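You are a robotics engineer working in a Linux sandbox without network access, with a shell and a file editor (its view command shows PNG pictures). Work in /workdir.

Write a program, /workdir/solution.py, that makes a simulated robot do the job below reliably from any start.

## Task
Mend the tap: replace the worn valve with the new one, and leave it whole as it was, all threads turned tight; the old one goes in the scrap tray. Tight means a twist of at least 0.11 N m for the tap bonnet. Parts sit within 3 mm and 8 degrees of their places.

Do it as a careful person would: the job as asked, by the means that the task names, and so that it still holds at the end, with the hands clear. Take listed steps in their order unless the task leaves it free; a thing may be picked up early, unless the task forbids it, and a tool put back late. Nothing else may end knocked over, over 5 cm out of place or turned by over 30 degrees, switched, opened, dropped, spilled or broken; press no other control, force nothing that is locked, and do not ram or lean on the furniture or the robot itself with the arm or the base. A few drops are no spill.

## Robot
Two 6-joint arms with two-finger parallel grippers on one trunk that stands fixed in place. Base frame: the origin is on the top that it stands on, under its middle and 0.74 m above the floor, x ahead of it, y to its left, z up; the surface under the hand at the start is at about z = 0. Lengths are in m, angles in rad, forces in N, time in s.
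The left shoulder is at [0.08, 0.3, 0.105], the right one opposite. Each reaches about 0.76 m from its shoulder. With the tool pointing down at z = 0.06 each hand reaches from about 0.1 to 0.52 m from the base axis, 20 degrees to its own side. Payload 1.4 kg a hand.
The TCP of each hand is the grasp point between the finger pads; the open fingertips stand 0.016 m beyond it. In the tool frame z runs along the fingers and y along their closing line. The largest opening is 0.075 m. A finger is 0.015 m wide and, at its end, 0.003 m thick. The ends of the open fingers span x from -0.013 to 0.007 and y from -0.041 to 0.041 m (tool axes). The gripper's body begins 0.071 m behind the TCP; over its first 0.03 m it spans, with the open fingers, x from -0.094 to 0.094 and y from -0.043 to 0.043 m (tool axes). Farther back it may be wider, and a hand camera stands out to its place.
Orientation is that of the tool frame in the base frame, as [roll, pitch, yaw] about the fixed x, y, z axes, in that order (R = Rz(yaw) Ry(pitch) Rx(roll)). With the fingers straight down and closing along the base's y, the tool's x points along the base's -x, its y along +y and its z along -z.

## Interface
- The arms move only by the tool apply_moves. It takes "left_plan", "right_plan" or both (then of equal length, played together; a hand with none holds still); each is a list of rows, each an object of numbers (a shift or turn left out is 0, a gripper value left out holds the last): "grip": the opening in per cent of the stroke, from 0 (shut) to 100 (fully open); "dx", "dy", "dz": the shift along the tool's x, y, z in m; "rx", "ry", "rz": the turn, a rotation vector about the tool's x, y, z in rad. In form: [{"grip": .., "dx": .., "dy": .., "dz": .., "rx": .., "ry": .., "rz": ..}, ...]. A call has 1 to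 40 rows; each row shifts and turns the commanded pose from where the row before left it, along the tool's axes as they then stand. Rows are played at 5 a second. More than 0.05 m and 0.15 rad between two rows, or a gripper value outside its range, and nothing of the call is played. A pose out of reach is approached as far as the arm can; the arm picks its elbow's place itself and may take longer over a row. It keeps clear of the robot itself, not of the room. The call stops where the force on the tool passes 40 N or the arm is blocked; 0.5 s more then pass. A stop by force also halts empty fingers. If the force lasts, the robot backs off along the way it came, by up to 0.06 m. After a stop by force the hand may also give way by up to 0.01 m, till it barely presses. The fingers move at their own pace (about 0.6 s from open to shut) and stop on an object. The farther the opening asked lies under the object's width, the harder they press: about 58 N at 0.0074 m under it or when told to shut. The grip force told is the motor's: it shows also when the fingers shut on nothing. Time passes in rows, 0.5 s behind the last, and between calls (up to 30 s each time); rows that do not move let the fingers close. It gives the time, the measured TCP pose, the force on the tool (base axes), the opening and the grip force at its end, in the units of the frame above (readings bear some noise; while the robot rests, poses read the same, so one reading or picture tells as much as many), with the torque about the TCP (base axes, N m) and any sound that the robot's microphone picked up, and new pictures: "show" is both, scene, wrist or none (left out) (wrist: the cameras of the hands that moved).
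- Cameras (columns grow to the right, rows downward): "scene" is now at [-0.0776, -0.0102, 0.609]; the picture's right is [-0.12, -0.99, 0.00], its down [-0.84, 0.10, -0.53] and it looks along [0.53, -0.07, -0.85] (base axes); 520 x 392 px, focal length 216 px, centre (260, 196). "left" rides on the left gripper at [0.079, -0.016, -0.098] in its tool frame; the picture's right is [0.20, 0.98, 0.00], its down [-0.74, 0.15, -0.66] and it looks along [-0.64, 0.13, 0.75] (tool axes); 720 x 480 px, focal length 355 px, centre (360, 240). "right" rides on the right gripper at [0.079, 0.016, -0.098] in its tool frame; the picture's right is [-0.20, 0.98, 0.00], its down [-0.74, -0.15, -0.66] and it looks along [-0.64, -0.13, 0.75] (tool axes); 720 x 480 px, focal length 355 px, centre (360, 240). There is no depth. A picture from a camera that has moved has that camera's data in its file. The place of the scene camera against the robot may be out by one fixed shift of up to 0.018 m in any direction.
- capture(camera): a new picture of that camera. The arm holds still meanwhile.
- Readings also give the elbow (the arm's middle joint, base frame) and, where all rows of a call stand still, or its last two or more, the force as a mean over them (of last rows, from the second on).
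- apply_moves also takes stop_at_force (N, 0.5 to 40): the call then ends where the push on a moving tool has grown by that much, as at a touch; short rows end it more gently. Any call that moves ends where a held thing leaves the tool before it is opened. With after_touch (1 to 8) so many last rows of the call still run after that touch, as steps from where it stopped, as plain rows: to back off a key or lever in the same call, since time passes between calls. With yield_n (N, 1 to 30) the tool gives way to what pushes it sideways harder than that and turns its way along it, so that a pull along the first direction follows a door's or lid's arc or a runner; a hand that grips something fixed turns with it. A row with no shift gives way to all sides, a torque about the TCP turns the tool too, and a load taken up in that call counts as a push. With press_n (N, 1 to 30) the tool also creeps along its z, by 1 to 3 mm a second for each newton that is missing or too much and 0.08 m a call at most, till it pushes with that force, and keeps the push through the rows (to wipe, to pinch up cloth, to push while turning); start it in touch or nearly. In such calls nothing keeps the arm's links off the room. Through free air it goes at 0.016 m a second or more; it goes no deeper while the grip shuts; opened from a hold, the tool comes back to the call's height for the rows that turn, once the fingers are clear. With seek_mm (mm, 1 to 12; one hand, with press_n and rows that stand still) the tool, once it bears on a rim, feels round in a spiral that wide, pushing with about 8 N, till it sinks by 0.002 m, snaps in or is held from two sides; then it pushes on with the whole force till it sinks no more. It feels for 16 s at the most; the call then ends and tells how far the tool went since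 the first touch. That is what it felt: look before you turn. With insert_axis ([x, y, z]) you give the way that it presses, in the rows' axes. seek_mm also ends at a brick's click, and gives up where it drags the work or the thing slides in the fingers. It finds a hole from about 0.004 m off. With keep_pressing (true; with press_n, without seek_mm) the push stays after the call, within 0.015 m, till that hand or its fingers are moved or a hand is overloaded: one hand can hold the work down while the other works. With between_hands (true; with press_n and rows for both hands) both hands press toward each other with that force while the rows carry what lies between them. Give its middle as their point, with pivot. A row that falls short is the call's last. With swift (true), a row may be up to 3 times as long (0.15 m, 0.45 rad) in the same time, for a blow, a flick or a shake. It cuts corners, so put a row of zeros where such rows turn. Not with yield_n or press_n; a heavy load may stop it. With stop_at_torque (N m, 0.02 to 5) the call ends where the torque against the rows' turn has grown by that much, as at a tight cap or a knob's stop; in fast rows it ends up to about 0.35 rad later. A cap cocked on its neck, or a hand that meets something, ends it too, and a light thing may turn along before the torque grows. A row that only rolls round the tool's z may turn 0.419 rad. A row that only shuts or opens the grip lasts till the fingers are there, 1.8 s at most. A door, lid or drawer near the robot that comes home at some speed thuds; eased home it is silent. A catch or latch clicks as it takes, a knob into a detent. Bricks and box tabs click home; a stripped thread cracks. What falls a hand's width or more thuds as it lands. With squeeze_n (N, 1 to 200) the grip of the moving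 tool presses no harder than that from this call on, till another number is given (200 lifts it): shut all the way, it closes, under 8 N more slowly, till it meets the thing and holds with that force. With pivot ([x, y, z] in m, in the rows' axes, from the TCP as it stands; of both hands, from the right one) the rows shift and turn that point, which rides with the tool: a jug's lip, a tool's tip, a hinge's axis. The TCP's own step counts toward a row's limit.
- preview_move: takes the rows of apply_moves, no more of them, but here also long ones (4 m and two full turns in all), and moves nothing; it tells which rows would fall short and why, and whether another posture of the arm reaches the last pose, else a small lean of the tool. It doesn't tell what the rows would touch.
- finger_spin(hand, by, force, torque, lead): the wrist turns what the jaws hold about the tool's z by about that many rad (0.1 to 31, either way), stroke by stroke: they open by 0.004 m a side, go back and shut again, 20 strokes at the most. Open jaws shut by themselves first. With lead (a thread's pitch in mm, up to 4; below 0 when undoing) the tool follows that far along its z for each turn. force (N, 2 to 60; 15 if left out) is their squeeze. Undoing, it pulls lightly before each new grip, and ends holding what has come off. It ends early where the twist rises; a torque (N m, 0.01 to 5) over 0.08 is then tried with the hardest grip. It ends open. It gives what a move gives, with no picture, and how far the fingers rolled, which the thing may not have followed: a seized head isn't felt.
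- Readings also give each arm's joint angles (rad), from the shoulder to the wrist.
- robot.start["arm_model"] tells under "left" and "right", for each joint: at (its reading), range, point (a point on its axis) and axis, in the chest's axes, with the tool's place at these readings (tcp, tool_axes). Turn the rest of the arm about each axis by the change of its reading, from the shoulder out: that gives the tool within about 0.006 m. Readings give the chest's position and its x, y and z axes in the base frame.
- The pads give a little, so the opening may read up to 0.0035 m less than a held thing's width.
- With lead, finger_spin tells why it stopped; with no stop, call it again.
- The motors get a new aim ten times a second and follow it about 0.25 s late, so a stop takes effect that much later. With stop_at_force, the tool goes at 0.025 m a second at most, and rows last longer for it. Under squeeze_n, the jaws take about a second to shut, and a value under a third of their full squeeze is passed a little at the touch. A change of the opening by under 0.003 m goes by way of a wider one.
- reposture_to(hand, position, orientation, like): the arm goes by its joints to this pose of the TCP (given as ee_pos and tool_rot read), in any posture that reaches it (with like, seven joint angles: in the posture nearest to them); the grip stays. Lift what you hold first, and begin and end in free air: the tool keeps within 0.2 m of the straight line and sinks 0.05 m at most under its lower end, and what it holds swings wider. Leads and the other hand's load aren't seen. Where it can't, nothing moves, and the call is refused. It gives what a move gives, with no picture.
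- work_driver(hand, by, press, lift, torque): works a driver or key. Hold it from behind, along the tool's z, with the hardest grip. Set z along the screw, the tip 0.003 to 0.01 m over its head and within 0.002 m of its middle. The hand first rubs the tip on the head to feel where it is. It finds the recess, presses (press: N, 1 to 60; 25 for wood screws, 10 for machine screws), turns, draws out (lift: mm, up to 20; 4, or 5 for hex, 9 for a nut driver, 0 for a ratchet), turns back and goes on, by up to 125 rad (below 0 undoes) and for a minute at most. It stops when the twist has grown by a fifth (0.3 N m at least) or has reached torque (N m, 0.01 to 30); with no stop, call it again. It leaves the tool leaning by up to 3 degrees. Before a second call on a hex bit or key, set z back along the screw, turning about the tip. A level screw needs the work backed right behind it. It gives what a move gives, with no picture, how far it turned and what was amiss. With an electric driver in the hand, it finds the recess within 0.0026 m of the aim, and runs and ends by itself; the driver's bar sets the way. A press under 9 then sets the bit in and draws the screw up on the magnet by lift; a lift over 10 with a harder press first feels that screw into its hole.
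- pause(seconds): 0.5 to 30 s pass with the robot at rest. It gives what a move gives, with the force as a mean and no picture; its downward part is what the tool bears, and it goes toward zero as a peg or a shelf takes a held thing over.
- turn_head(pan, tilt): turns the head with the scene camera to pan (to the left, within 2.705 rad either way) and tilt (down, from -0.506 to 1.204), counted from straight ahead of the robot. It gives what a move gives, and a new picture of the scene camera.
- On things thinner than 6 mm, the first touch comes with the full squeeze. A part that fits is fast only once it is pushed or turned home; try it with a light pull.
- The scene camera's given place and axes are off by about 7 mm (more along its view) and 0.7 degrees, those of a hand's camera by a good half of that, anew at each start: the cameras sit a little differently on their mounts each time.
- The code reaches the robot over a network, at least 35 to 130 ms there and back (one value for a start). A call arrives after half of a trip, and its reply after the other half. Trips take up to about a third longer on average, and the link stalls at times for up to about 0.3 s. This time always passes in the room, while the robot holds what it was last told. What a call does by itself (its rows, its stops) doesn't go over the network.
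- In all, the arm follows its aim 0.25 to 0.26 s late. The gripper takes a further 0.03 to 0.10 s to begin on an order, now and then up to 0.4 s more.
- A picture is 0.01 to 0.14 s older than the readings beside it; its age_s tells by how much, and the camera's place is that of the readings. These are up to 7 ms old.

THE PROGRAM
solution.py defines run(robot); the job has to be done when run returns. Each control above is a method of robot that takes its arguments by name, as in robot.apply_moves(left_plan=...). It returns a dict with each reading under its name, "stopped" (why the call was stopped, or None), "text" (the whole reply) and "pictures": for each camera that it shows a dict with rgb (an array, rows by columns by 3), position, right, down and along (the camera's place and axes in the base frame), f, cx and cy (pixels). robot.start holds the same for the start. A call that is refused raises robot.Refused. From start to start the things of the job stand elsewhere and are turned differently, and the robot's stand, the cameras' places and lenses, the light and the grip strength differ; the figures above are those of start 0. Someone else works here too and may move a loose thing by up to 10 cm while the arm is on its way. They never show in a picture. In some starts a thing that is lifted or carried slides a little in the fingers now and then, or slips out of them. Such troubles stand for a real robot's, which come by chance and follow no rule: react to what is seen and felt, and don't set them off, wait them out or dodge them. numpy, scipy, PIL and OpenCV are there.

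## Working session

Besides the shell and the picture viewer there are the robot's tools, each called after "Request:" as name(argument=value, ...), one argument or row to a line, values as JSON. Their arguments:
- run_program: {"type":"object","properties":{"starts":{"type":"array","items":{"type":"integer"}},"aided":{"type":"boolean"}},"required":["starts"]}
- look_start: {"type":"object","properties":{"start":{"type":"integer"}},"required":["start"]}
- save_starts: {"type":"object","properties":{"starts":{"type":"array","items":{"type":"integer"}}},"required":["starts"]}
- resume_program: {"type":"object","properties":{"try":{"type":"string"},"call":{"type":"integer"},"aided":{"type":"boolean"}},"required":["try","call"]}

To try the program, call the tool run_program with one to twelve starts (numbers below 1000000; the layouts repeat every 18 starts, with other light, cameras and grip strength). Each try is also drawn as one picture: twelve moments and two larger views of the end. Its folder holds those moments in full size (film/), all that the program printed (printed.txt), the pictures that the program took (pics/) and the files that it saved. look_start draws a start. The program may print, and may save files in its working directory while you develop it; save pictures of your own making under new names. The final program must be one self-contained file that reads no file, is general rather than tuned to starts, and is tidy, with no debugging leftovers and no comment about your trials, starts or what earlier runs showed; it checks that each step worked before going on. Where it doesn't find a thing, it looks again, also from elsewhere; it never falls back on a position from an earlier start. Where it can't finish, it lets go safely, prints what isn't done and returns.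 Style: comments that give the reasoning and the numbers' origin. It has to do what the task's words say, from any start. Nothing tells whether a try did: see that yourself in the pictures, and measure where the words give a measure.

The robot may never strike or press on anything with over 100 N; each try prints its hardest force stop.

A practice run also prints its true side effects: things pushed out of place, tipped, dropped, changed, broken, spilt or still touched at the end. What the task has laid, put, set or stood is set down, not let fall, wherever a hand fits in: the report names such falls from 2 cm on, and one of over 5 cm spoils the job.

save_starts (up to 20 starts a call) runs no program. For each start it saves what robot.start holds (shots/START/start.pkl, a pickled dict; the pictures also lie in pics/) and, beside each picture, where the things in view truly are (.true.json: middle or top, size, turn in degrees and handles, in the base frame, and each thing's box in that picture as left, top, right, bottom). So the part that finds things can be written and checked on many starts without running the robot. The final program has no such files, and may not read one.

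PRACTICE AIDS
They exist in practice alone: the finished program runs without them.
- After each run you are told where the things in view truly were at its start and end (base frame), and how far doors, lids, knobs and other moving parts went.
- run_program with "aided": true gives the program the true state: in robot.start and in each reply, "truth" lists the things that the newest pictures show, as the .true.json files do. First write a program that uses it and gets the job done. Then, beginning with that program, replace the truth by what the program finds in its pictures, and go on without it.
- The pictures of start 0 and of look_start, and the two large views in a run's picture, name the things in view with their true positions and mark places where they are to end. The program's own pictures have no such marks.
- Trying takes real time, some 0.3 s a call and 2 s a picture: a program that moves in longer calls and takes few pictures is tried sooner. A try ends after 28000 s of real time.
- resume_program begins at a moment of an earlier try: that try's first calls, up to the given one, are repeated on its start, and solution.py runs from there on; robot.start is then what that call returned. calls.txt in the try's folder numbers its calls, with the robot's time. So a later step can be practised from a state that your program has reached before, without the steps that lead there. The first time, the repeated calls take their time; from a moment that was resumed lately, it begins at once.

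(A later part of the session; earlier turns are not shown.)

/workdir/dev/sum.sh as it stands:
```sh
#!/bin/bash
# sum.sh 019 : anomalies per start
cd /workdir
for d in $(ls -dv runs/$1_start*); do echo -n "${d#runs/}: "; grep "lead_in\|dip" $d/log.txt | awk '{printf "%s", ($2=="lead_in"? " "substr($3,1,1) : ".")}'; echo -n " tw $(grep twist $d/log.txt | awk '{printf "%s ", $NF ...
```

Request:
run_program(
  starts=[2025,2026,2027,2028,2029,2030,2031,2032,2033],
)

```text
start 2025: the program ran to its end; ended at 491 s after 331 calls; force stops 0; side effects: none; picture: runs/037_start2025/film.png
truly, at the start (base frame, m): new valve middle [0.176, -0.127, 0.024], turned -11.0 degrees; tap bonnet middle [0.246, -0.16, 0.104], turned -90.0 degrees; tap lever middle [0.233, -0.16, 0.12], turned -90.0 degrees; tap scrap top [0.276, -0.302, 0.004], turned 131.0 degrees; pulley frame middle [0.376, 0.36, 0.038], turned -90.0 degrees; cover plate middle [0.486, 0.36, 0.015], turned -90.0 degrees; cable guard middle [0.436, 0.16, 0.02], turned -90.0 degrees; scrap tray middle [0.276, -0.302, 0.013], turned 131.0 degrees; rubber bumper middle [0.261, 0.325, 0.009], turned -90.0 degrees; star knob middle [0.261, 0.255, 0.009], turned -90.0 degrees; pulley wheel middle [0.346, 0.16, 0.01], turned -90.0 degrees; long spacer middle [0.261, 0.395, 0.02], turned -90.0 degrees; short spacer middle [0.256, 0.185, 0.005], turned -90.0 degrees; brass bush middle [0.256, 0.12, 0.014], turned -90.0 degrees; tap leaflet middle [0.596, -0.121, 0.133], turned -70.0 degrees; pulley leaflet middle [0.665, 0.36, 0.133], turned -90.0 degrees
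truly, at the end (base frame, m): tap bonnet middle [0.246, -0.16, 0.104], turned 63.0 degrees; tap lever middle [0.233, -0.16, 0.12], turned -90.0 degrees; worn valve middle [0.278, -0.3, 0.028], turned -124.0 degrees; tap scrap top [0.276, -0.302, 0.004], turned 131.0 degrees; pulley frame middle [0.376, 0.36, 0.038], turned -90.0 degrees; cover plate middle [0.486, 0.36, 0.015], turned -90.0 degrees; cable guard middle [0.436, 0.16, 0.02], turned -90.0 degrees; rubber bumper middle [0.261, 0.325, 0.009], turned -90.0 degrees; star knob middle [0.261, 0.255, 0.009], turned -90.0 degrees; pulley wheel middle [0.346, 0.16, 0.01], turned -90.0 degrees; long spacer middle [0.261, 0.395, 0.02], turned -90.0 degrees; short spacer middle [0.256, 0.185, 0.005], turned -90.0 degrees; brass bush middle [0.256, 0.12, 0.014], turned -90.0 degrees; scrap tray middle [0.276, -0.302, 0.013], turned 131.0 degrees; pulley leaflet middle [0.665, 0.36, 0.133], turned -90.0 degrees; pulley wheel middle [0.346, 0.56, 0.01], turned -90.0 degrees
truly, parts that move: yellow mailer left inner wall turns from 90 (shut) to 0 (open) degrees: 0 at the start, 0 to 0 on the way, 0 at the end; yellow mailer left wall top turns from 90 (shut) to 0 (open) degrees: 0 at the start, 0 to 0 on the way, 0 at the end
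The tap is mended.

start 2026: the program ran to its end; ended at 483 s after 314 calls; force stops 0; side effects: none; picture: runs/037_start2026/film.png
truly, at the start (base frame, m): new valve middle [0.108, -0.102, 0.024], turned 140.0 degrees; tap bonnet middle [0.196, -0.16, 0.104], turned -90.0 degrees; tap lever middle [0.183, -0.16, 0.12], turned -90.0 degrees; tap scrap top [0.247, -0.292, 0.004], turned -65.0 degrees; cover plate middle [0.436, 0.36, 0.015], turned -90.0 degrees; scrap tray middle [0.247, -0.292, 0.013], turned -65.0 degrees; pulley frame middle [0.326, 0.36, 0.038], turned -90.0 degrees; cable guard middle [0.386, 0.16, 0.02], turned -90.0 degrees; pulley wheel middle [0.296, 0.16, 0.01], turned -90.0 degrees; rubber bumper middle [0.211, 0.325, 0.009], turned -90.0 degrees; star knob middle [0.211, 0.255, 0.009], turned -90.0 degrees; pulley leaflet middle [0.615, 0.36, 0.133], turned -90.0 degrees; tap leaflet middle [0.471, -0.13, 0.133], turned -101.0 degrees; short spacer middle [0.206, 0.185, 0.005], turned -90.0 degrees; yellow mailer left inner wall middle [0.141, -0.453, 0.002], turned to 0.0 degrees (shut 90.0, open 0.0); yellow mailer left back ear middle [0.226, -0.519, 0.002], turned to 0.0 degrees (shut 90.0, open 0.0)
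truly, at the end (base frame, m): tap bonnet middle [0.196, -0.16, 0.104], turned 62.0 degrees; tap lever middle [0.183, -0.16, 0.12], turned -89.0 degrees; worn valve middle [0.251, -0.293, 0.028], turned -140.0 degrees; tap scrap top [0.247, -0.292, 0.004], turned -65.0 degrees; cover plate middle [0.436, 0.36, 0.015], turned -90.0 degrees; pulley frame middle [0.326, 0.36, 0.038], turned -90.0 degrees; cable guard middle [0.386, 0.16, 0.02], turned -90.0 degrees; pulley wheel middle [0.296, 0.16, 0.01], turned -90.0 degrees; rubber bumper middle [0.211, 0.325, 0.009], turned -90.0 degrees; star knob middle [0.211, 0.255, 0.009], turned -90.0 degrees; pulley leaflet middle [0.615, 0.36, 0.133], turned -90.0 degrees; long spacer middle [0.211, 0.395, 0.02], turned -90.0 degrees; short spacer middle [0.206, 0.185, 0.005], turned -90.0 degrees; scrap tray middle [0.247, -0.292, 0.013], turned -65.0 degrees; brass bush middle [0.206, 0.12, 0.014], turned -90.0 degrees; pulley wheel middle [0.296, 0.56, 0.01], turned -90.0 degrees
truly, parts that move: yellow mailer left inner wall turns from 90 (shut) to 0 (open) degrees: 0 at the start, 0 to 0 on the way, 0 at the end; yellow mailer left back ear turns from 90 (shut) to 0 (open) degrees: 0 at the start, 0 to 0 on the way, 0 at the end; yellow mailer left wall top turns from 90 (shut) to 0 (open) degrees: 0 at the start, 0 to 0 on the way, 0 at the end
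The tap is mended.

start 2027: the program ran to its end; ended at 509 s after 316 calls; force stops 0; side effects: none; picture: runs/037_start2027/film.png
truly, at the start (base frame, m): new valve middle [0.158, -0.116, 0.024], turned -93.0 degrees; tap bonnet middle [0.196, -0.21, 0.104], turned -90.0 degrees; tap lever middle [0.183, -0.21, 0.12], turned -90.0 degrees; tap scrap top [0.226, -0.356, 0.004], turned 85.0 degrees; cover plate middle [0.436, 0.31, 0.015], turned -90.0 degrees; pulley frame middle [0.326, 0.31, 0.038], turned -90.0 degrees; scrap tray middle [0.226, -0.356, 0.013], turned 85.0 degrees; tap leaflet middle [0.444, -0.166, 0.133], turned -85.0 degrees; cable guard middle [0.386, 0.11, 0.02], turned -90.0 degrees; pulley leaflet middle [0.615, 0.31, 0.133], turned -90.0 degrees; long spacer middle [0.211, 0.345, 0.02], turned -90.0 degrees; rubber bumper middle [0.211, 0.275, 0.009], turned -90.0 degrees; star knob middle [0.211, 0.205, 0.009], turned -90.0 degrees; pulley wheel middle [0.296, 0.11, 0.01], turned -90.0 degrees; short spacer middle [0.206, 0.135, 0.005], turned -90.0 degrees; yellow mailer left inner wall middle [0.141, -0.503, 0.002], turned to 0.0 degrees (shut 90.0, open 0.0)
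truly, at the end (base frame, m): tap bonnet middle [0.196, -0.21, 0.104], turned 68.0 degrees; tap lever middle [0.183, -0.21, 0.12], turned -90.0 degrees; worn valve middle [0.225, -0.357, 0.028], turned -141.0 degrees; tap scrap top [0.226, -0.356, 0.004], turned 85.0 degrees; cover plate middle [0.436, 0.31, 0.015], turned -90.0 degrees; pulley frame middle [0.326, 0.31, 0.038], turned -90.0 degrees; cable guard middle [0.386, 0.11, 0.02], turned -90.0 degrees; pulley leaflet middle [0.615, 0.31, 0.133], turned -90.0 degrees; long spacer middle [0.211, 0.345, 0.02], turned -90.0 degrees; rubber bumper middle [0.211, 0.275, 0.009], turned -90.0 degrees; star knob middle [0.211, 0.205, 0.009], turned -90.0 degrees; pulley wheel middle [0.296, 0.11, 0.01], turned -90.0 degrees; scrap tray middle [0.226, -0.356, 0.013], turned 85.0 degrees; short spacer middle [0.206, 0.135, 0.005], turned -90.0 degrees; tap leaflet middle [0.444, -0.166, 0.133], turned -85.0 degrees; brass bush middle [0.206, 0.07, 0.014], turned -90.0 degrees
truly, parts that move: yellow mailer left inner wall turns from 90 (shut) to 0 (open) degrees: 0 at the start, 0 to 0 on the way, 0 at the end; yellow mailer left wall top turns from 90 (shut) to 0 (open) degrees: 0 at the start, 0 to 0 on the way, 0 at the end; yellow mailer left back ear turns from 90 (shut) to 0 (open) degrees: 0 at the start, 0 to 0 on the way, 0 at the end; yellow mailer left outer wall turns from 90 (shut) to 0 (open) degrees: -0 at the start, -0 to -0 on the way, -0 at the end
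The tap is mended.

start 2028: the program ran to its end; ended at 490 s after 341 calls; force stops 0; side effects: none; picture: runs/037_start2028/film.png
truly, at the start (base frame, m): new valve middle [0.256, 0.008, 0.024], turned 39.0 degrees; tap bonnet middle [0.246, -0.16, 0.104], turned -90.0 degrees; tap lever middle [0.233, -0.16, 0.12], turned -90.0 degrees; tap scrap top [0.245, -0.271, 0.004], turned -114.0 degrees; pulley frame middle [0.376, 0.36, 0.038], turned -90.0 degrees; cover plate middle [0.486, 0.36, 0.015], turned -90.0 degrees; cable guard middle [0.436, 0.16, 0.02], turned -90.0 degrees; rubber bumper middle [0.261, 0.325, 0.009], turned -90.0 degrees; star knob middle [0.261, 0.255, 0.009], turned -90.0 degrees; pulley wheel middle [0.346, 0.16, 0.01], turned -90.0 degrees; scrap tray middle [0.245, -0.271, 0.013], turned -114.0 degrees; long spacer middle [0.261, 0.395, 0.02], turned -90.0 degrees; short spacer middle [0.256, 0.185, 0.005], turned -90.0 degrees; brass bush middle [0.256, 0.12, 0.014], turned -90.0 degrees; tap leaflet middle [0.586, -0.1, 0.133], turned -97.0 degrees; pulley leaflet middle [0.665, 0.36, 0.133], turned -90.0 degrees
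truly, at the end (base frame, m): tap bonnet middle [0.246, -0.16, 0.104], turned 58.0 degrees; tap lever middle [0.233, -0.16, 0.12], turned -89.0 degrees; worn valve middle [0.252, -0.272, 0.028], turned -124.0 degrees; tap scrap top [0.245, -0.271, 0.004], turned -114.0 degrees; pulley frame middle [0.376, 0.36, 0.038], turned -90.0 degrees; cover plate middle [0.486, 0.36, 0.015], turned -90.0 degrees; cable guard middle [0.436, 0.16, 0.02], turned -90.0 degrees; rubber bumper middle [0.261, 0.325, 0.009], turned -90.0 degrees; star knob middle [0.261, 0.255, 0.009], turned -90.0 degrees; pulley wheel middle [0.346, 0.16, 0.01], turned -90.0 degrees; long spacer middle [0.261, 0.395, 0.02], turned -90.0 degrees; short spacer middle [0.256, 0.185, 0.005], turned -90.0 degrees; scrap tray middle [0.245, -0.271, 0.013], turned -114.0 degrees; brass bush middle [0.256, 0.12, 0.014], turned -90.0 degrees; pulley leaflet middle [0.665, 0.36, 0.133], turned -90.0 degrees; pulley wheel middle [0.346, 0.56, 0.01], turned -90.0 degrees
truly, parts that move: yellow mailer left inner wall turns from 90 (shut) to 0 (open) degrees: 0 at the start, 0 to 0 on the way, 0 at the end; yellow mailer left wall top turns from 90 (shut) to 0 (open) degrees: 0 at the start, 0 to 0 on the way, 0 at the end
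The tap is mended.

start 2029: the program ran to its end; ended at 557 s after 370 calls; force stops 0; side effects: none; picture: runs/037_start2029/film.png
truly, at the start (base frame, m): new valve middle [0.223, -0.051, 0.024], turned -83.0 degrees; tap bonnet middle [0.246, -0.16, 0.104], turned -90.0 degrees; tap lever middle [0.233, -0.16, 0.12], turned -90.0 degrees; tap scrap top [0.336, -0.28, 0.004], turned -81.0 degrees; pulley frame middle [0.376, 0.36, 0.038], turned -90.0 degrees; scrap tray middle [0.336, -0.28, 0.013], turned -81.0 degrees; cover plate middle [0.486, 0.36, 0.015], turned -90.0 degrees; cable guard middle [0.436, 0.16, 0.02], turned -90.0 degrees; rubber bumper middle [0.261, 0.325, 0.009], turned -90.0 degrees; star knob middle [0.261, 0.255, 0.009], turned -90.0 degrees; pulley wheel middle [0.346, 0.16, 0.01], turned -90.0 degrees; long spacer middle [0.261, 0.395, 0.02], turned -90.0 degrees; short spacer middle [0.256, 0.185, 0.005], turned -90.0 degrees; tap leaflet middle [0.583, -0.143, 0.133], turned -92.0 degrees; brass bush middle [0.256, 0.12, 0.014], turned -90.0 degrees; yellow mailer left lid wing middle [0.364, -0.533, 0.002], turned to 0.0 degrees (shut 90.0, open 0.0)
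truly, at the end (base frame, m): tap bonnet middle [0.246, -0.16, 0.104], turned 67.0 degrees; tap lever middle [0.233, -0.16, 0.12], turned -91.0 degrees; worn valve middle [0.337, -0.283, 0.028], turned -124.0 degrees; tap scrap top [0.336, -0.28, 0.004], turned -81.0 degrees; pulley frame middle [0.376, 0.36, 0.038], turned -90.0 degrees; cover plate middle [0.486, 0.36, 0.015], turned -90.0 degrees; cable guard middle [0.436, 0.16, 0.02], turned -90.0 degrees; rubber bumper middle [0.261, 0.325, 0.009], turned -90.0 degrees; star knob middle [0.261, 0.255, 0.009], turned -90.0 degrees; pulley wheel middle [0.346, 0.16, 0.01], turned -90.0 degrees; long spacer middle [0.261, 0.395, 0.02], turned -90.0 degrees; short spacer middle [0.256, 0.185, 0.005], turned -90.0 degrees; brass bush middle [0.256, 0.12, 0.014], turned -90.0 degrees; scrap tray middle [0.336, -0.28, 0.013], turned -81.0 degrees; pulley leaflet middle [0.665, 0.36, 0.133], turned -90.0 degrees; pulley wheel middle [0.346, 0.56, 0.01], turned -90.0 degrees
truly, parts that move: yellow mailer left lid wing turns from 90 (shut) to 0 (open) degrees: 0 at the start, 0 to 0 on the way, 0 at the end; yellow mailer left inner wall turns from 90 (shut) to 0 (open) degrees: 0 at the start, 0 to 0 on the way, 0 at the end; yellow mailer left wall top turns from 90 (shut) to 0 (open) degrees: 0 at the start, 0 to 0 on the way, 0 at the end
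Trying again, since the lever was not where it had been.
The tap is mended.

start 2030: the program ran to its end; ended at 514 s after 346 calls; force stops 0; side effects: none; picture: runs/037_start2030/film.png
truly, at the start (base frame, m): new valve middle [0.342, -0.068, 0.024], turned 121.0 degrees; tap bonnet middle [0.246, -0.16, 0.104], turned -90.0 degrees; tap lever middle [0.233, -0.16, 0.12], turned -90.0 degrees; tap scrap top [0.176, -0.028, 0.004], turned -174.0 degrees; pulley frame middle [0.376, 0.36, 0.038], turned -90.0 degrees; cover plate middle [0.486, 0.36, 0.015], turned -90.0 degrees; cable guard middle [0.436, 0.16, 0.02], turned -90.0 degrees; rubber bumper middle [0.261, 0.325, 0.009], turned -90.0 degrees; star knob middle [0.261, 0.255, 0.009], turned -90.0 degrees; pulley wheel middle [0.346, 0.16, 0.01], turned -90.0 degrees; long spacer middle [0.261, 0.395, 0.02], turned -90.0 degrees; tap leaflet middle [0.525, -0.123, 0.133], turned -78.0 degrees; short spacer middle [0.256, 0.185, 0.005], turned -90.0 degrees; brass bush middle [0.256, 0.12, 0.014], turned -90.0 degrees; yellow mailer left lid wing middle [0.364, -0.533, 0.002], turned to 0.0 degrees (shut 90.0, open 0.0); pulley leaflet middle [0.665, 0.36, 0.133], turned -90.0 degrees
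truly, at the end (base frame, m): tap bonnet middle [0.246, -0.16, 0.104], turned 33.0 degrees; tap lever middle [0.233, -0.16, 0.12], turned -90.0 degrees; worn valve middle [0.18, -0.031, 0.028], turned -73.0 degrees; tap scrap top [0.176, -0.028, 0.004], turned -174.0 degrees; pulley frame middle [0.376, 0.36, 0.038], turned -90.0 degrees; cover plate middle [0.486, 0.36, 0.015], turned -90.0 degrees; cable guard middle [0.436, 0.16, 0.02], turned -90.0 degrees; rubber bumper middle [0.261, 0.325, 0.009], turned -90.0 degrees; star knob middle [0.261, 0.255, 0.009], turned -90.0 degrees; pulley wheel middle [0.346, 0.16, 0.01], turned -90.0 degrees; long spacer middle [0.261, 0.395, 0.02], turned -90.0 degrees; short spacer middle [0.256, 0.185, 0.005], turned -90.0 degrees; brass bush middle [0.256, 0.12, 0.014], turned -90.0 degrees; scrap tray middle [0.176, -0.028, 0.013], turned -174.0 degrees; pulley leaflet middle [0.665, 0.36, 0.133], turned -90.0 degrees; pulley wheel middle [0.346, 0.56, 0.01], turned -90.0 degrees
truly, parts that move: yellow mailer left lid wing turns from 90 (shut) to 0 (open) degrees: 0 at the start, 0 to 0 on the way, 0 at the end; yellow mailer left inner wall turns from 90 (shut) to 0 (open) degrees: 0 at the start, 0 to 0 on the way, 0 at the end; yellow mailer left wall top turns from 90 (shut) to 0 (open) degrees: 0 at the start, 0 to 0 on the way, 0 at the end
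The tap is mended.

start 2031: the program ran to its end; ended at 517 s after 327 calls; force stops 0; side effects: none; picture: runs/037_start2031/film.png
truly, at the start (base frame, m): new valve middle [0.063, -0.107, 0.024], turned 162.0 degrees; tap bonnet middle [0.246, -0.16, 0.104], turned -90.0 degrees; tap lever middle [0.233, -0.16, 0.12], turned -90.0 degrees; tap scrap top [0.236, -0.015, 0.004], turned -171.0 degrees; pulley frame middle [0.376, 0.36, 0.038], turned -90.0 degrees; cover plate middle [0.486, 0.36, 0.015], turned -90.0 degrees; cable guard middle [0.436, 0.16, 0.02], turned -90.0 degrees; rubber bumper middle [0.261, 0.325, 0.009], turned -90.0 degrees; star knob middle [0.261, 0.255, 0.009], turned -90.0 degrees; pulley wheel middle [0.346, 0.16, 0.01], turned -90.0 degrees; long spacer middle [0.261, 0.395, 0.02], turned -90.0 degrees; short spacer middle [0.256, 0.185, 0.005], turned -90.0 degrees; tap leaflet middle [0.524, -0.106, 0.133], turned -81.0 degrees; brass bush middle [0.256, 0.12, 0.014], turned -90.0 degrees; yellow mailer left lid wing middle [0.364, -0.533, 0.002], turned to 0.0 degrees (shut 90.0, open 0.0); pulley leaflet middle [0.665, 0.36, 0.133], turned -90.0 degrees
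truly, at the end (base frame, m): tap bonnet middle [0.246, -0.16, 0.104], turned 7.0 degrees; tap lever middle [0.233, -0.16, 0.12], turned -91.0 degrees; worn valve middle [0.235, -0.013, 0.028], turned -72.0 degrees; tap scrap top [0.236, -0.015, 0.004], turned -171.0 degrees; pulley frame middle [0.376, 0.36, 0.038], turned -90.0 degrees; cover plate middle [0.486, 0.36, 0.015], turned -90.0 degrees; cable guard middle [0.436, 0.16, 0.02], turned -90.0 degrees; rubber bumper middle [0.261, 0.325, 0.009], turned -90.0 degrees; star knob middle [0.261, 0.255, 0.009], turned -90.0 degrees; pulley wheel middle [0.346, 0.16, 0.01], turned -90.0 degrees; long spacer middle [0.261, 0.395, 0.02], turned -90.0 degrees; short spacer middle [0.256, 0.185, 0.005], turned -90.0 degrees; brass bush middle [0.256, 0.12, 0.014], turned -90.0 degrees; scrap tray middle [0.236, -0.015, 0.013], turned -171.0 degrees; pulley leaflet middle [0.665, 0.36, 0.133], turned -90.0 degrees; pulley wheel middle [0.346, 0.56, 0.01], turned -90.0 degrees
truly, parts that move: yellow mailer left lid wing turns from 90 (shut) to 0 (open) degrees: 0 at the start, 0 to 0 on the way, 0 at the end; yellow mailer left inner wall turns from 90 (shut) to 0 (open) degrees: 0 at the start, 0 to 0 on the way, 0 at the end; yellow mailer left wall top turns from 90 (shut) to 0 (open) degrees: 0 at the start, 0 to 0 on the way, 0 at the end
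The tap is mended.

start 2032: the program ran to its end; ended at 565 s after 367 calls; force stops 0; side effects: none; picture: runs/037_start2032/film.png
truly, at the start (base frame, m): new valve middle [0.283, -0.06, 0.024], turned 29.0 degrees; tap bonnet middle [0.246, -0.16, 0.104], turned -90.0 degrees; tap lever middle [0.233, -0.16, 0.12], turned -90.0 degrees; tap scrap top [0.163, 0.045, 0.004], turned -77.0 degrees; pulley frame middle [0.376, 0.36, 0.038], turned -90.0 degrees; cover plate middle [0.486, 0.36, 0.015], turned -90.0 degrees; cable guard middle [0.436, 0.16, 0.02], turned -90.0 degrees; rubber bumper middle [0.261, 0.325, 0.009], turned -90.0 degrees; star knob middle [0.261, 0.255, 0.009], turned -90.0 degrees; pulley wheel middle [0.346, 0.16, 0.01], turned -90.0 degrees; long spacer middle [0.261, 0.395, 0.02], turned -90.0 degrees; short spacer middle [0.256, 0.185, 0.005], turned -90.0 degrees; yellow mailer left inner wall middle [0.191, -0.453, 0.002], turned to 0.0 degrees (shut 90.0, open 0.0); yellow mailer left wall top middle [0.191, -0.483, 0.002], turned to 0.0 degrees (shut 90.0, open 0.0); brass bush middle [0.256, 0.12, 0.014], turned -90.0 degrees; yellow mailer left back ear middle [0.276, -0.519, 0.002], turned to 0.0 degrees (shut 90.0, open 0.0)
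truly, at the end (base frame, m): tap bonnet middle [0.246, -0.16, 0.104], turned 24.0 degrees; tap lever middle [0.233, -0.16, 0.12], turned -90.0 degrees; worn valve middle [0.163, 0.052, 0.028], turned -57.0 degrees; tap scrap top [0.163, 0.045, 0.004], turned -77.0 degrees; pulley frame middle [0.376, 0.36, 0.038], turned -90.0 degrees; cover plate middle [0.486, 0.36, 0.015], turned -90.0 degrees; cable guard middle [0.436, 0.16, 0.02], turned -90.0 degrees; rubber bumper middle [0.261, 0.325, 0.009], turned -90.0 degrees; star knob middle [0.261, 0.255, 0.009], turned -90.0 degrees; pulley wheel middle [0.346, 0.16, 0.01], turned -90.0 degrees; long spacer middle [0.261, 0.395, 0.02], turned -90.0 degrees; short spacer middle [0.256, 0.185, 0.005], turned -90.0 degrees; brass bush middle [0.256, 0.12, 0.014], turned -90.0 degrees; pulley leaflet middle [0.665, 0.36, 0.133], turned -90.0 degrees; tap leaflet middle [0.501, -0.117, 0.133], turned -107.0 degrees; pulley wheel middle [0.346, 0.56, 0.01], turned -90.0 degrees
truly, parts that move: yellow mailer left inner wall turns from 90 (shut) to 0 (open) degrees: 0 at the start, 0 to 0 on the way, 0 at the end; yellow mailer left wall top turns from 90 (shut) to 0 (open) degrees: 0 at the start, 0 to 0 on the way, 0 at the end; yellow mailer left back ear turns from 90 (shut) to 0 (open) degrees: 0 at the start, 0 to 0 on the way, 0 at the end; yellow mailer left outer wall turns from 90 (shut) to 0 (open) degrees: -0 at the start, -0 to -0 on the way, -0 at the end; yellow mailer left lid wing turns from 90 (shut) to 0 (open) degrees: 0 at the start, 0 to 0 on the way, 0 at the end
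Trying again, since the bonnet was not where it had been.
Trying again, since the bonnet is held awkwardly.
The tap is mended.

start 2033: the program ran to its end; ended at 522 s after 340 calls; force stops 0; side effects: none; picture: runs/037_start2033/film.png
truly, at the start (base frame, m): new valve middle [0.21, -0.078, 0.024], turned 9.0 degrees; tap bonnet middle [0.246, -0.16, 0.104], turned -90.0 degrees; tap lever middle [0.233, -0.16, 0.12], turned -90.0 degrees; tap scrap top [0.251, -0.286, 0.004], turned -95.0 degrees; pulley frame middle [0.376, 0.36, 0.038], turned -90.0 degrees; cover plate middle [0.486, 0.36, 0.015], turned -90.0 degrees; cable guard middle [0.436, 0.16, 0.02], turned -90.0 degrees; rubber bumper middle [0.261, 0.325, 0.009], turned -90.0 degrees; star knob middle [0.261, 0.255, 0.009], turned -90.0 degrees; pulley wheel middle [0.346, 0.16, 0.01], turned -90.0 degrees; scrap tray middle [0.251, -0.286, 0.013], turned -95.0 degrees; short spacer middle [0.256, 0.185, 0.005], turned -90.0 degrees; tap leaflet middle [0.584, -0.133, 0.133], turned -80.0 degrees; brass bush middle [0.256, 0.12, 0.014], turned -90.0 degrees; pulley leaflet middle [0.665, 0.36, 0.133], turned -90.0 degrees; yellow mailer left lid wing middle [0.364, -0.533, 0.002], turned to 0.0 degrees (shut 90.0, open 0.0)
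truly, at the end (base frame, m): tap bonnet middle [0.246, -0.16, 0.104], turned 70.0 degrees; tap lever middle [0.233, -0.16, 0.12], turned -90.0 degrees; worn valve middle [0.256, -0.287, 0.028], turned -124.0 degrees; tap scrap top [0.251, -0.286, 0.004], turned -95.0 degrees; pulley frame middle [0.376, 0.36, 0.038], turned -90.0 degrees; cover plate middle [0.486, 0.36, 0.015], turned -90.0 degrees; cable guard middle [0.436, 0.16, 0.02], turned -90.0 degrees; rubber bumper middle [0.261, 0.325, 0.009], turned -90.0 degrees; star knob middle [0.261, 0.255, 0.009], turned -90.0 degrees; pulley wheel middle [0.346, 0.16, 0.01], turned -90.0 degrees; long spacer middle [0.261, 0.395, 0.02], turned -90.0 degrees; short spacer middle [0.256, 0.185, 0.005], turned -90.0 degrees; scrap tray middle [0.251, -0.286, 0.013], turned -95.0 degrees; brass bush middle [0.256, 0.12, 0.014], turned -90.0 degrees; pulley leaflet middle [0.665, 0.36, 0.133], turned -90.0 degrees; pulley wheel middle [0.346, 0.56, 0.01], turned -90.0 degrees
truly, parts that move: yellow mailer left lid wing turns from 90 (shut) to 0 (open) degrees: 0 at the start, 0 to 0 on the way, 0 at the end; yellow mailer left inner wall turns from 90 (shut) to 0 (open) degrees: 0 at the start, 0 to 0 on the way, 0 at the end; yellow mailer left wall top turns from 90 (shut) to 0 (open) degrees: 0 at the start, 0 to 0 on the way, 0 at the end
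Trying again, since the spring was not where it had been.
The tap is mended.
```

```bash
cd /workdir && ls && ls runs | tail -8 && wc -l src/*.py && dev/sum.sh 037 2>&1 | tail -40
```

```text
dev
old
pics
runs
shots
solution.py
src
start0
037_start2026
037_start2027
037_start2028
037_start2029
037_start2030
037_start2031
037_start2032
037_start2033
  133 src/00_head.py
  207 src/10_arm.py
   86 src/20_shape.py
  133 src/25_models.py
  259 src/30_view.py
  372 src/40_eyes.py
   55 src/50_bench.py
  150 src/60_hand.py
  520 src/70_job.py
 1915 total
037_start2025:  n. s. b. l. tw 0.4 0.0,-0.0 0.0,0.0 0.9,0.0 0.0,-0.2  cal0:0 held0:0 see0:0 
037_start2026:  n. s. b. l. tw 0.39 0.0,0.0 0.0,0.0 1.1,-0.0 0.0,0.7  cal0:0 held0:0 see0:0 
037_start2027:  n. s. b. l.. tw 0.28 0.0,-0.0 0.0,0.0 0.8,0.0 0.0,-0.0  cal0:0 held0:0 see0:0 
037_start2028:  n. s. b. l.. tw 0.39 0.0,-0.0 0.0,0.0 0.8,-0.0 0.0,0.5  cal0:0 held0:0 see0:0 
037_start2029:  n. s. b. l.. tw 0.39 0.0,0.0 0.0,0.0 0.5,0.0 0.6,-1.1  cal0:3 held0:0 see0:1 [330] TROUBLE the lever was not where it had been;
037_start2030:  n. s. b. l.. tw 0.45 0.0,-0.0 0.0,0.0 0.3,-0.0 0.0,-0.6  cal0:1 held0:0 see0:0 
037_start2031:  n. s. b. l.. tw 0.35 0.0,-0.0 0.0,0.0 0.8,0.0 0.1,-0.9  cal0:0 held0:0 see0:0 
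037_start2032:  n. s. b b. l.. tw 0.28 0.0,-0.0 0.0,0.0 0.8,-0.0 0.0,-0.2  cal0:1 held0:0 see0:1 [200] TROUBLE the bonnet was not where it had been;[215] TROUBLE the bonnet is held awkwardly;
037_start2033:  n. s. b. l.. tw 0.34 0.0,-0.0 0.0,0.0 1.0,0.0 0.0,0.1  cal0:2 held0:0 see0:1 [170] TROUBLE the spring was not where it had been;
```

```bash
cd /workdir && cp -r src old/src_037 && cat src/00_head.py src/10_arm.py
```

```text
"""Mend the dispenser tap: swap its worn valve for the new one.

The right arm pulls the lever off, undoes the bonnet, lifts out the spring and
stands all three on the bench. The worn valve goes in the scrap tray. Then the
new valve, the spring, the bonnet and the lever go on, in that order.

The parts fit to about 1 mm, but the arm's readings are out by up to 15 mm and
6 degrees. So edge models of the tap, the parts and the fingers are fitted to
the hand's pictures, and a Kalman filter learns the arm's errors from them.
Every step is checked; after a trouble the part is found and the step redone.

Lengths are in m and angles in rad, unless told otherwise. Poses are 4 x 4
matrices. A part's frame is at the middle of its foot, with z along its axis.
"""
from contextlib import suppress
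from functools import cached_property

import cv2
import numpy as np
from scipy.ndimage import gaussian_filter1d
from scipy.spatial import ConvexHull

MM = 1e-3
UP = np.array([0.0, 0.0, 1.0])


class Trouble(Exception):
    """A step did not work; the text says which."""


# ---------------------------------------------------------------- poses

def rot(v):
    """The rotation matrix of a rotation vector."""
    return cv2.Rodrigues(np.asarray(v, float))[0]


def rotvec(R):
    """The rotation vector of a matrix that turns by less than half a turn."""
    w = np.array([R[2, 1] - R[1, 2], R[0, 2] - R[2, 0], R[1, 0] - R[0, 1]]) / 2
    size = np.linalg.norm(w)
    return w * np.arctan2(size, (np.trace(R) - 1) / 2) / max(size, 1e-12)


def pose(p=(0, 0, 0), R=np.eye(3)):
    T = np.eye(4)
    T[:3, :3], T[:3, 3] = R, p
    return T


def upright(p, yaw=0.0):
    return pose(p, rot(UP * yaw))


def inv(T):
    return pose(-T[:3, 3] @ T[:3, :3], T[:3, :3].T)


def carried(T, points):
    """Points of T's frame, in the outer frame."""
    return np.asarray(points) @ T[:3, :3].T + T[:3, 3]


def nudged(T, d):
    """T shifted by d[:3] and turned about its own origin by d[3:]."""
    return pose(T[:3, 3] + d[:3], rot(d[3:]) @ T[:3, :3])


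def gap(A, B):
    """The nudge that takes A to B."""
    return np.r_[B[:3, 3] - A[:3, 3], rotvec(B[:3, :3] @ A[:3, :3].T)]


def alike(A, B, distance, angle):
    """Are two poses within a distance and an angle of each other?"""
    cosine = (np.trace(A[:3, :3].T @ B[:3, :3]) - 1) / 2
    return np.linalg.norm((A - B)[:3, 3]) < distance and cosine > np.cos(angle)


def raised(T, height):
    return pose(T[:3, 3] + UP * height, T[:3, :3])


def wrap(angle):
    return (angle + np.pi) % (2 * np.pi) - np.pi


def tool_at(p, yaw, pitch=0.0):
    """Fingers down, the camera behind them as seen along yaw; pitch swings them forward."""
    return pose(p, rot(UP * yaw) @ rot([0, -pitch, 0]) @ np.diag([-1.0, 1.0, -1.0]))


def heading(T):
    """Which way a thing's x points."""
    return np.arctan2(T[1, 0], T[0, 0])


def falls(T):
    """By how many quarter turns a thing has fallen over: 1 on its side, 2 on its back."""
    return round(np.arccos(np.clip(T[2, 2], -1, 1)) / (np.pi / 2))


def askew(in_hand):
    """The angle between a part's axis and the fingers."""
    return np.arccos(np.clip(-in_hand[2, 2], -1, 1))


def yaw_of(tool):
    """The yaw that tool_at would take; told by the closing line, so pitch does not matter."""
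    return np.arctan2(-tool[0, 1], tool[1, 1])


def damped(J, miss, damping):
    """The least-squares step that makes up a miss."""
    return np.linalg.solve(J.T @ J + damping * np.eye(J.shape[1]), J.T @ miss)


def grid(*axes):
    """Every combination of values, one to a row."""
    return np.stack(np.meshgrid(*axes, indexing="ij"), -1).reshape(-1, len(axes))


def spread(sideways, height, tilt, yaw=0.001):
    """The covariance of a pose from its errors in mm and rad."""
    return np.diag(np.r_[np.array([sideways, sideways, height]) * MM, tilt, tilt, yaw] ** 2)


def frame_of(picture):
    """A camera's pose as told; the told axes are rounded, so they are squared up."""
    u, _, v = np.linalg.svd(np.array([picture[k] for k in ("right", "down", "along")]).T)
    return pose(picture["position"], u @ v)


# ---------------------------------------------------------------- the arm

JOINTS = [0, 1, 3, 4, 5, 6]  # the third of the seven readings is a dummy
# Friction keeps each joint about this far behind its aim (rad). The first
# figure includes that joint's gear play, which its motor does not read.
LAG = np.array([8.0, 8.0, 8.0, 6.0, 5.0, 3.0]) * 1e-3
PLAY = 2.5e-3
STROKE = 75 * MM
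# What the pictures have to teach, as slices of one vector: the joints' zero
# errors, the arm's shift on the bench, the camera's seat, the tap's place.
ZEROS, SHIFT, SEAT, TAP = slice(0, 6), slice(6, 9), slice(9, 15), slice(15, 17)


class Arm:
    """The right arm. Poses going in and out are true ones, over a bench at z = 0."""

    def __init__(self, robot):
        self.robot = robot
        start = robot.start
        model, chest = start["arm_model"]["right"], np.array(start["chest position"])
        self.home = np.array(model["at"])[JOINTS]
        self.limits = np.array(model["range"])[JOINTS]
        self.points = np.array(model["point"])[JOINTS] + chest
        self.axes = np.array(model["axis"])[JOINTS]
        self.axes /= np.linalg.norm(self.axes, axis=1)[:, None]
        u, _, v = np.linalg.svd(np.array(model["tool_axes"]).T)
        self.tcp = pose(np.array(model["tcp"]) + chest, u @ v)
        self.q = np.array(start["right_joint angles"])[JOINTS]
        self.heard = ""
        self.read(start)
        self.aim = self.q.copy()
        self.mount = inv(self.fk(self.q)[0]) @ frame_of(start["pictures"]["right"])
        self.forget()

    def forget(self):
        """Go back to what is known before any picture."""
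        # The brief gives 2 to 6 degrees but only some millimetres at the
        # fingertips, so the shift is expected to cancel most of the zero errors.
        errors = np.r_[[0.04] * 6, [0.007] * 3, [0.004] * 3, [0.007] * 3, [0.02] * 2]
        mix = np.eye(17)
        mix[SHIFT, ZEROS] = -self.fk(self.ik(tool_at([0.25, -0.2, 0.1], 0.5), self.home))[1][:3]
        self.state, self.cov = np.zeros(17), mix @ np.diag(errors ** 2) @ mix.T

    def fk(self, q):
        """The tool's pose and Jacobian in the maker's model."""
        R, t = np.eye(3), np.zeros(3)
        points, axes = np.empty((6, 3)), np.empty((6, 3))
        for i in range(6):
            points[i], axes[i] = R @ self.points[i] + t, R @ self.axes[i]
            R = R @ rot(self.axes[i] * (q[i] - self.home[i]))
            t = points[i] - R @ self.points[i]
        T = pose(t, R) @ self.tcp
        return T, np.vstack([np.cross(axes, T[:3, 3] - points).T, axes.T])

    def ik(self, T, q, stop=np.inf):
        """Newton's steps from q. Where the wrist would bend beyond stop, the tool leans instead."""
        for _ in range(40):
            now, J = self.fk(q)
            miss = gap(now, T)
            step = damped(J, miss, 1e-6)
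            if q[3] + step[3] > stop:
                miss -= J[:, 3] * (stop - q[3])
                J[:3, 3] = 0
                step = damped(J, miss, 1e-6)
                step[3] = stop - q[3]
            size = np.abs(step).max()
            q = q + step * 0.4 / max(size, 0.4)
            if size < 1e-5:
                break
        return q

    def read(self, reply):
        """Joints are worked out from the pose reading, which has more digits than theirs."""
        roll, pitch, yaw = reply["right_tool_rot"]
        R = rot([0, 0, yaw]) @ rot([0, pitch, 0]) @ rot([roll, 0, 0])
        q = self.ik(pose(reply["right_ee_pos"], R), np.array(reply["right_joint angles"])[JOINTS])
        q[0] = np.clip(self.q[0], q[0] - PLAY, q[0] + PLAY)
        self.reply, self.q, self.width = reply, q, reply["right_width"]
        self.heard += str(reply.get("heard", ""))

    def tool(self, state=None):
        state = self.state if state is None else state
        return pose(state[SHIFT]) @ self.fk(self.q + state[ZEROS])[0]

    def seat(self, state=None):
        """The camera's pose in the tool's frame."""
        return nudged(self.mount, (self.state if state is None else state)[SEAT])

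    def bearing(self, p):
        """The direction of a point from the arm's foot."""
        return np.arctan2(p[1] - self.points[0, 1], p[0] - self.points[0, 0])

    def solve(self, T, q=None, lean=False):
        """The joints for a true pose. High up, the wrist cannot point straight down: lean allows for that."""
        if q is None:
            bearing = self.bearing(T[:3, 3])
            q = np.array([bearing, 0.2, 1.8, 1.1, 1.57, wrap(bearing - yaw_of(T))])
        zeros = self.state[ZEROS]
        stop = self.limits[3, 1] + zeros[3] - 0.025 if lean else np.inf
        return self.ik(pose(-self.state[SHIFT]) @ T, q + zeros, stop) - zeros

    def room(self, q):
        """How far the nearest joint is from its stop."""
        return min((q - self.limits[:, 0]).min(), (self.limits[:, 1] - q).min())

    def rows(self, aims):
        """Rows from the present aim through these joint aims."""
        rows, before = [], self.fk(self.aim)[0]
        for q in aims:
            after = self.fk(q)[0]
            step = inv(before) @ after
            rows.append(dict(zip(("dx", "dy", "dz", "rx", "ry", "rz"),
                                 np.r_[step[:3, 3], rotvec(step[:3, :3])].tolist())))
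            before = after
        return rows

    def split(self, before, after):
        """Joint aims up to after, close enough for a row each (0.05 m, 0.15 rad)."""
        d = gap(self.fk(before)[0], self.fk(after)[0])
        if np.linalg.norm(d[:3]) < 0.048 and np.linalg.norm(d[3:]) < 0.147:
            return [after]
        return self.split(before, (before + after) / 2) + self.split((before + after) / 2, after)

    def play(self, aims, opening=None, **options):
        """Run through joint aims, 40 rows to a call."""
        path = [q for before, after in zip([self.aim] + aims, aims) for q in self.split(before, after)]
        for first in range(0, len(path), 40):
            aims = path[first:first + 40]
            rows = self.rows(aims)
            if opening is not None:
                rows[0]["grip"] = min(100.0, 100 * opening / STROKE)
            try:
                self.read(self.robot.apply_moves(right_plan=rows, **options))
            except self.robot.Refused as refusal:
                raise Trouble(f"a move was refused: {refusal}") from refusal
            self.aim = aims[-1]
            if self.reply["stopped"] or "out of reach" in self.reply["text"]:
                self.aim = self.q.copy()
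                raise Trouble(f"a move ended early: {self.reply['stopped'] or 'out of reach'}")

    def follow(self, poses, opening=None, free=True, **options):
        """One row per pose; each joint's aim leads by its lag on the side it moves to."""
        q, lead, aims = self.q, self.aim - self.q, []
        for T in poses:
            after = self.solve(T, q, lean=True)
            step = after - q
            lead = np.clip(lead + np.sign(step) * np.maximum(np.abs(step) - 0.001, 0) * 4, -LAG, LAG)
            aims.append(np.clip(after + lead, self.limits[:, 0] + 0.005, self.limits[:, 1] - 0.005))
            q = after
        self.play(aims, opening, **options)
        if free:
            # The robot's own aim cannot be read and drifts from this one. In
            # free air the lead has to be the expected one, which sets it right.
            self.aim = self.aim - np.clip((self.aim - self.q - lead) / 2, -0.004, 0.004)

    def move(self, T, pace=20 * MM, **options):
        """Go straight to T, at so much a row."""
        now = self.tool()
        d = gap(now, T)
        n = int(max(np.linalg.norm(d[:3]) / pace, np.linalg.norm(d[3:]) / 0.12)) + 1
        self.follow([nudged(now, d * k / n) for k in range(1, n + 1)], **options)

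    def trim(self, T, within=0.8 * MM, tip=(0, 0, 0)):
        """Bring a point of the tool to where it is in pose T, to within so much sideways.

        The joints stick and slip in jumps of 3 to 7 mrad, up to 1.5 mm each.
        So only three are used, the shoulder for the height and two of the
        wrist for the rest, and each is urged on a little until it has gone.
        """
        used = [1, 3, 4]
        for _ in range(14):
            tool, J = self.tool(), self.fk(self.q + self.state[ZEROS])[1]
            J = (J[:3] + np.cross(J[3:].T, tool[:3, :3] @ tip).T)[:, used]
            miss = carried(T, tip) - carried(tool, tip)
            need = damped(J, miss, 4e-4)
            urged = np.abs(need) * np.linalg.norm(J, axis=0) > [1.2 * MM, within, within]
            if not urged.any():
                return
            way, size = np.sign(need), np.minimum(np.abs(need), 0.008)
            lead = (self.aim - self.q)[used]
            more = way * np.minimum(np.maximum(way * lead + np.maximum(size, 0.0025), 0.003 + size), 0.03)
            aim = self.aim.copy()
            aim[used] = self.q[used] + np.where(urged, more, lead)
            self.play([np.clip(aim, *self.limits.T)])

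    def dip(self, depth):
        """Sink by the shoulder alone. At the tap's height that goes straight down, without sideways jumps."""
        turn = -depth / self.fk(self.q)[1][2, 1]
        aims = [self.aim.copy() for _ in range(3)]
        for k, aim in enumerate(aims):
            aim[1] = self.q[1] + np.sign(turn) * LAG[1] + turn * (k + 1) / 3
        self.play(aims)

    def relax(self, opening=None, **options):
        """Aim at where the arm is, so that it stays there when the fingers move."""
        self.play([self.q.copy()] * (1 if opening is None else 3), opening, **options)

    def grip(self, opening, **options):
        self.play([self.aim, self.aim], opening, **options)

    def learn(self, G, d, prior, after):
        """Kalman update from a fit that moved G @ state by d and narrowed prior to after."""
        K = self.cov @ G.T @ np.linalg.inv(prior)
        self.state = self.state + K @ d
        self.cov = self.cov - K @ (prior - after) @ K.T
```

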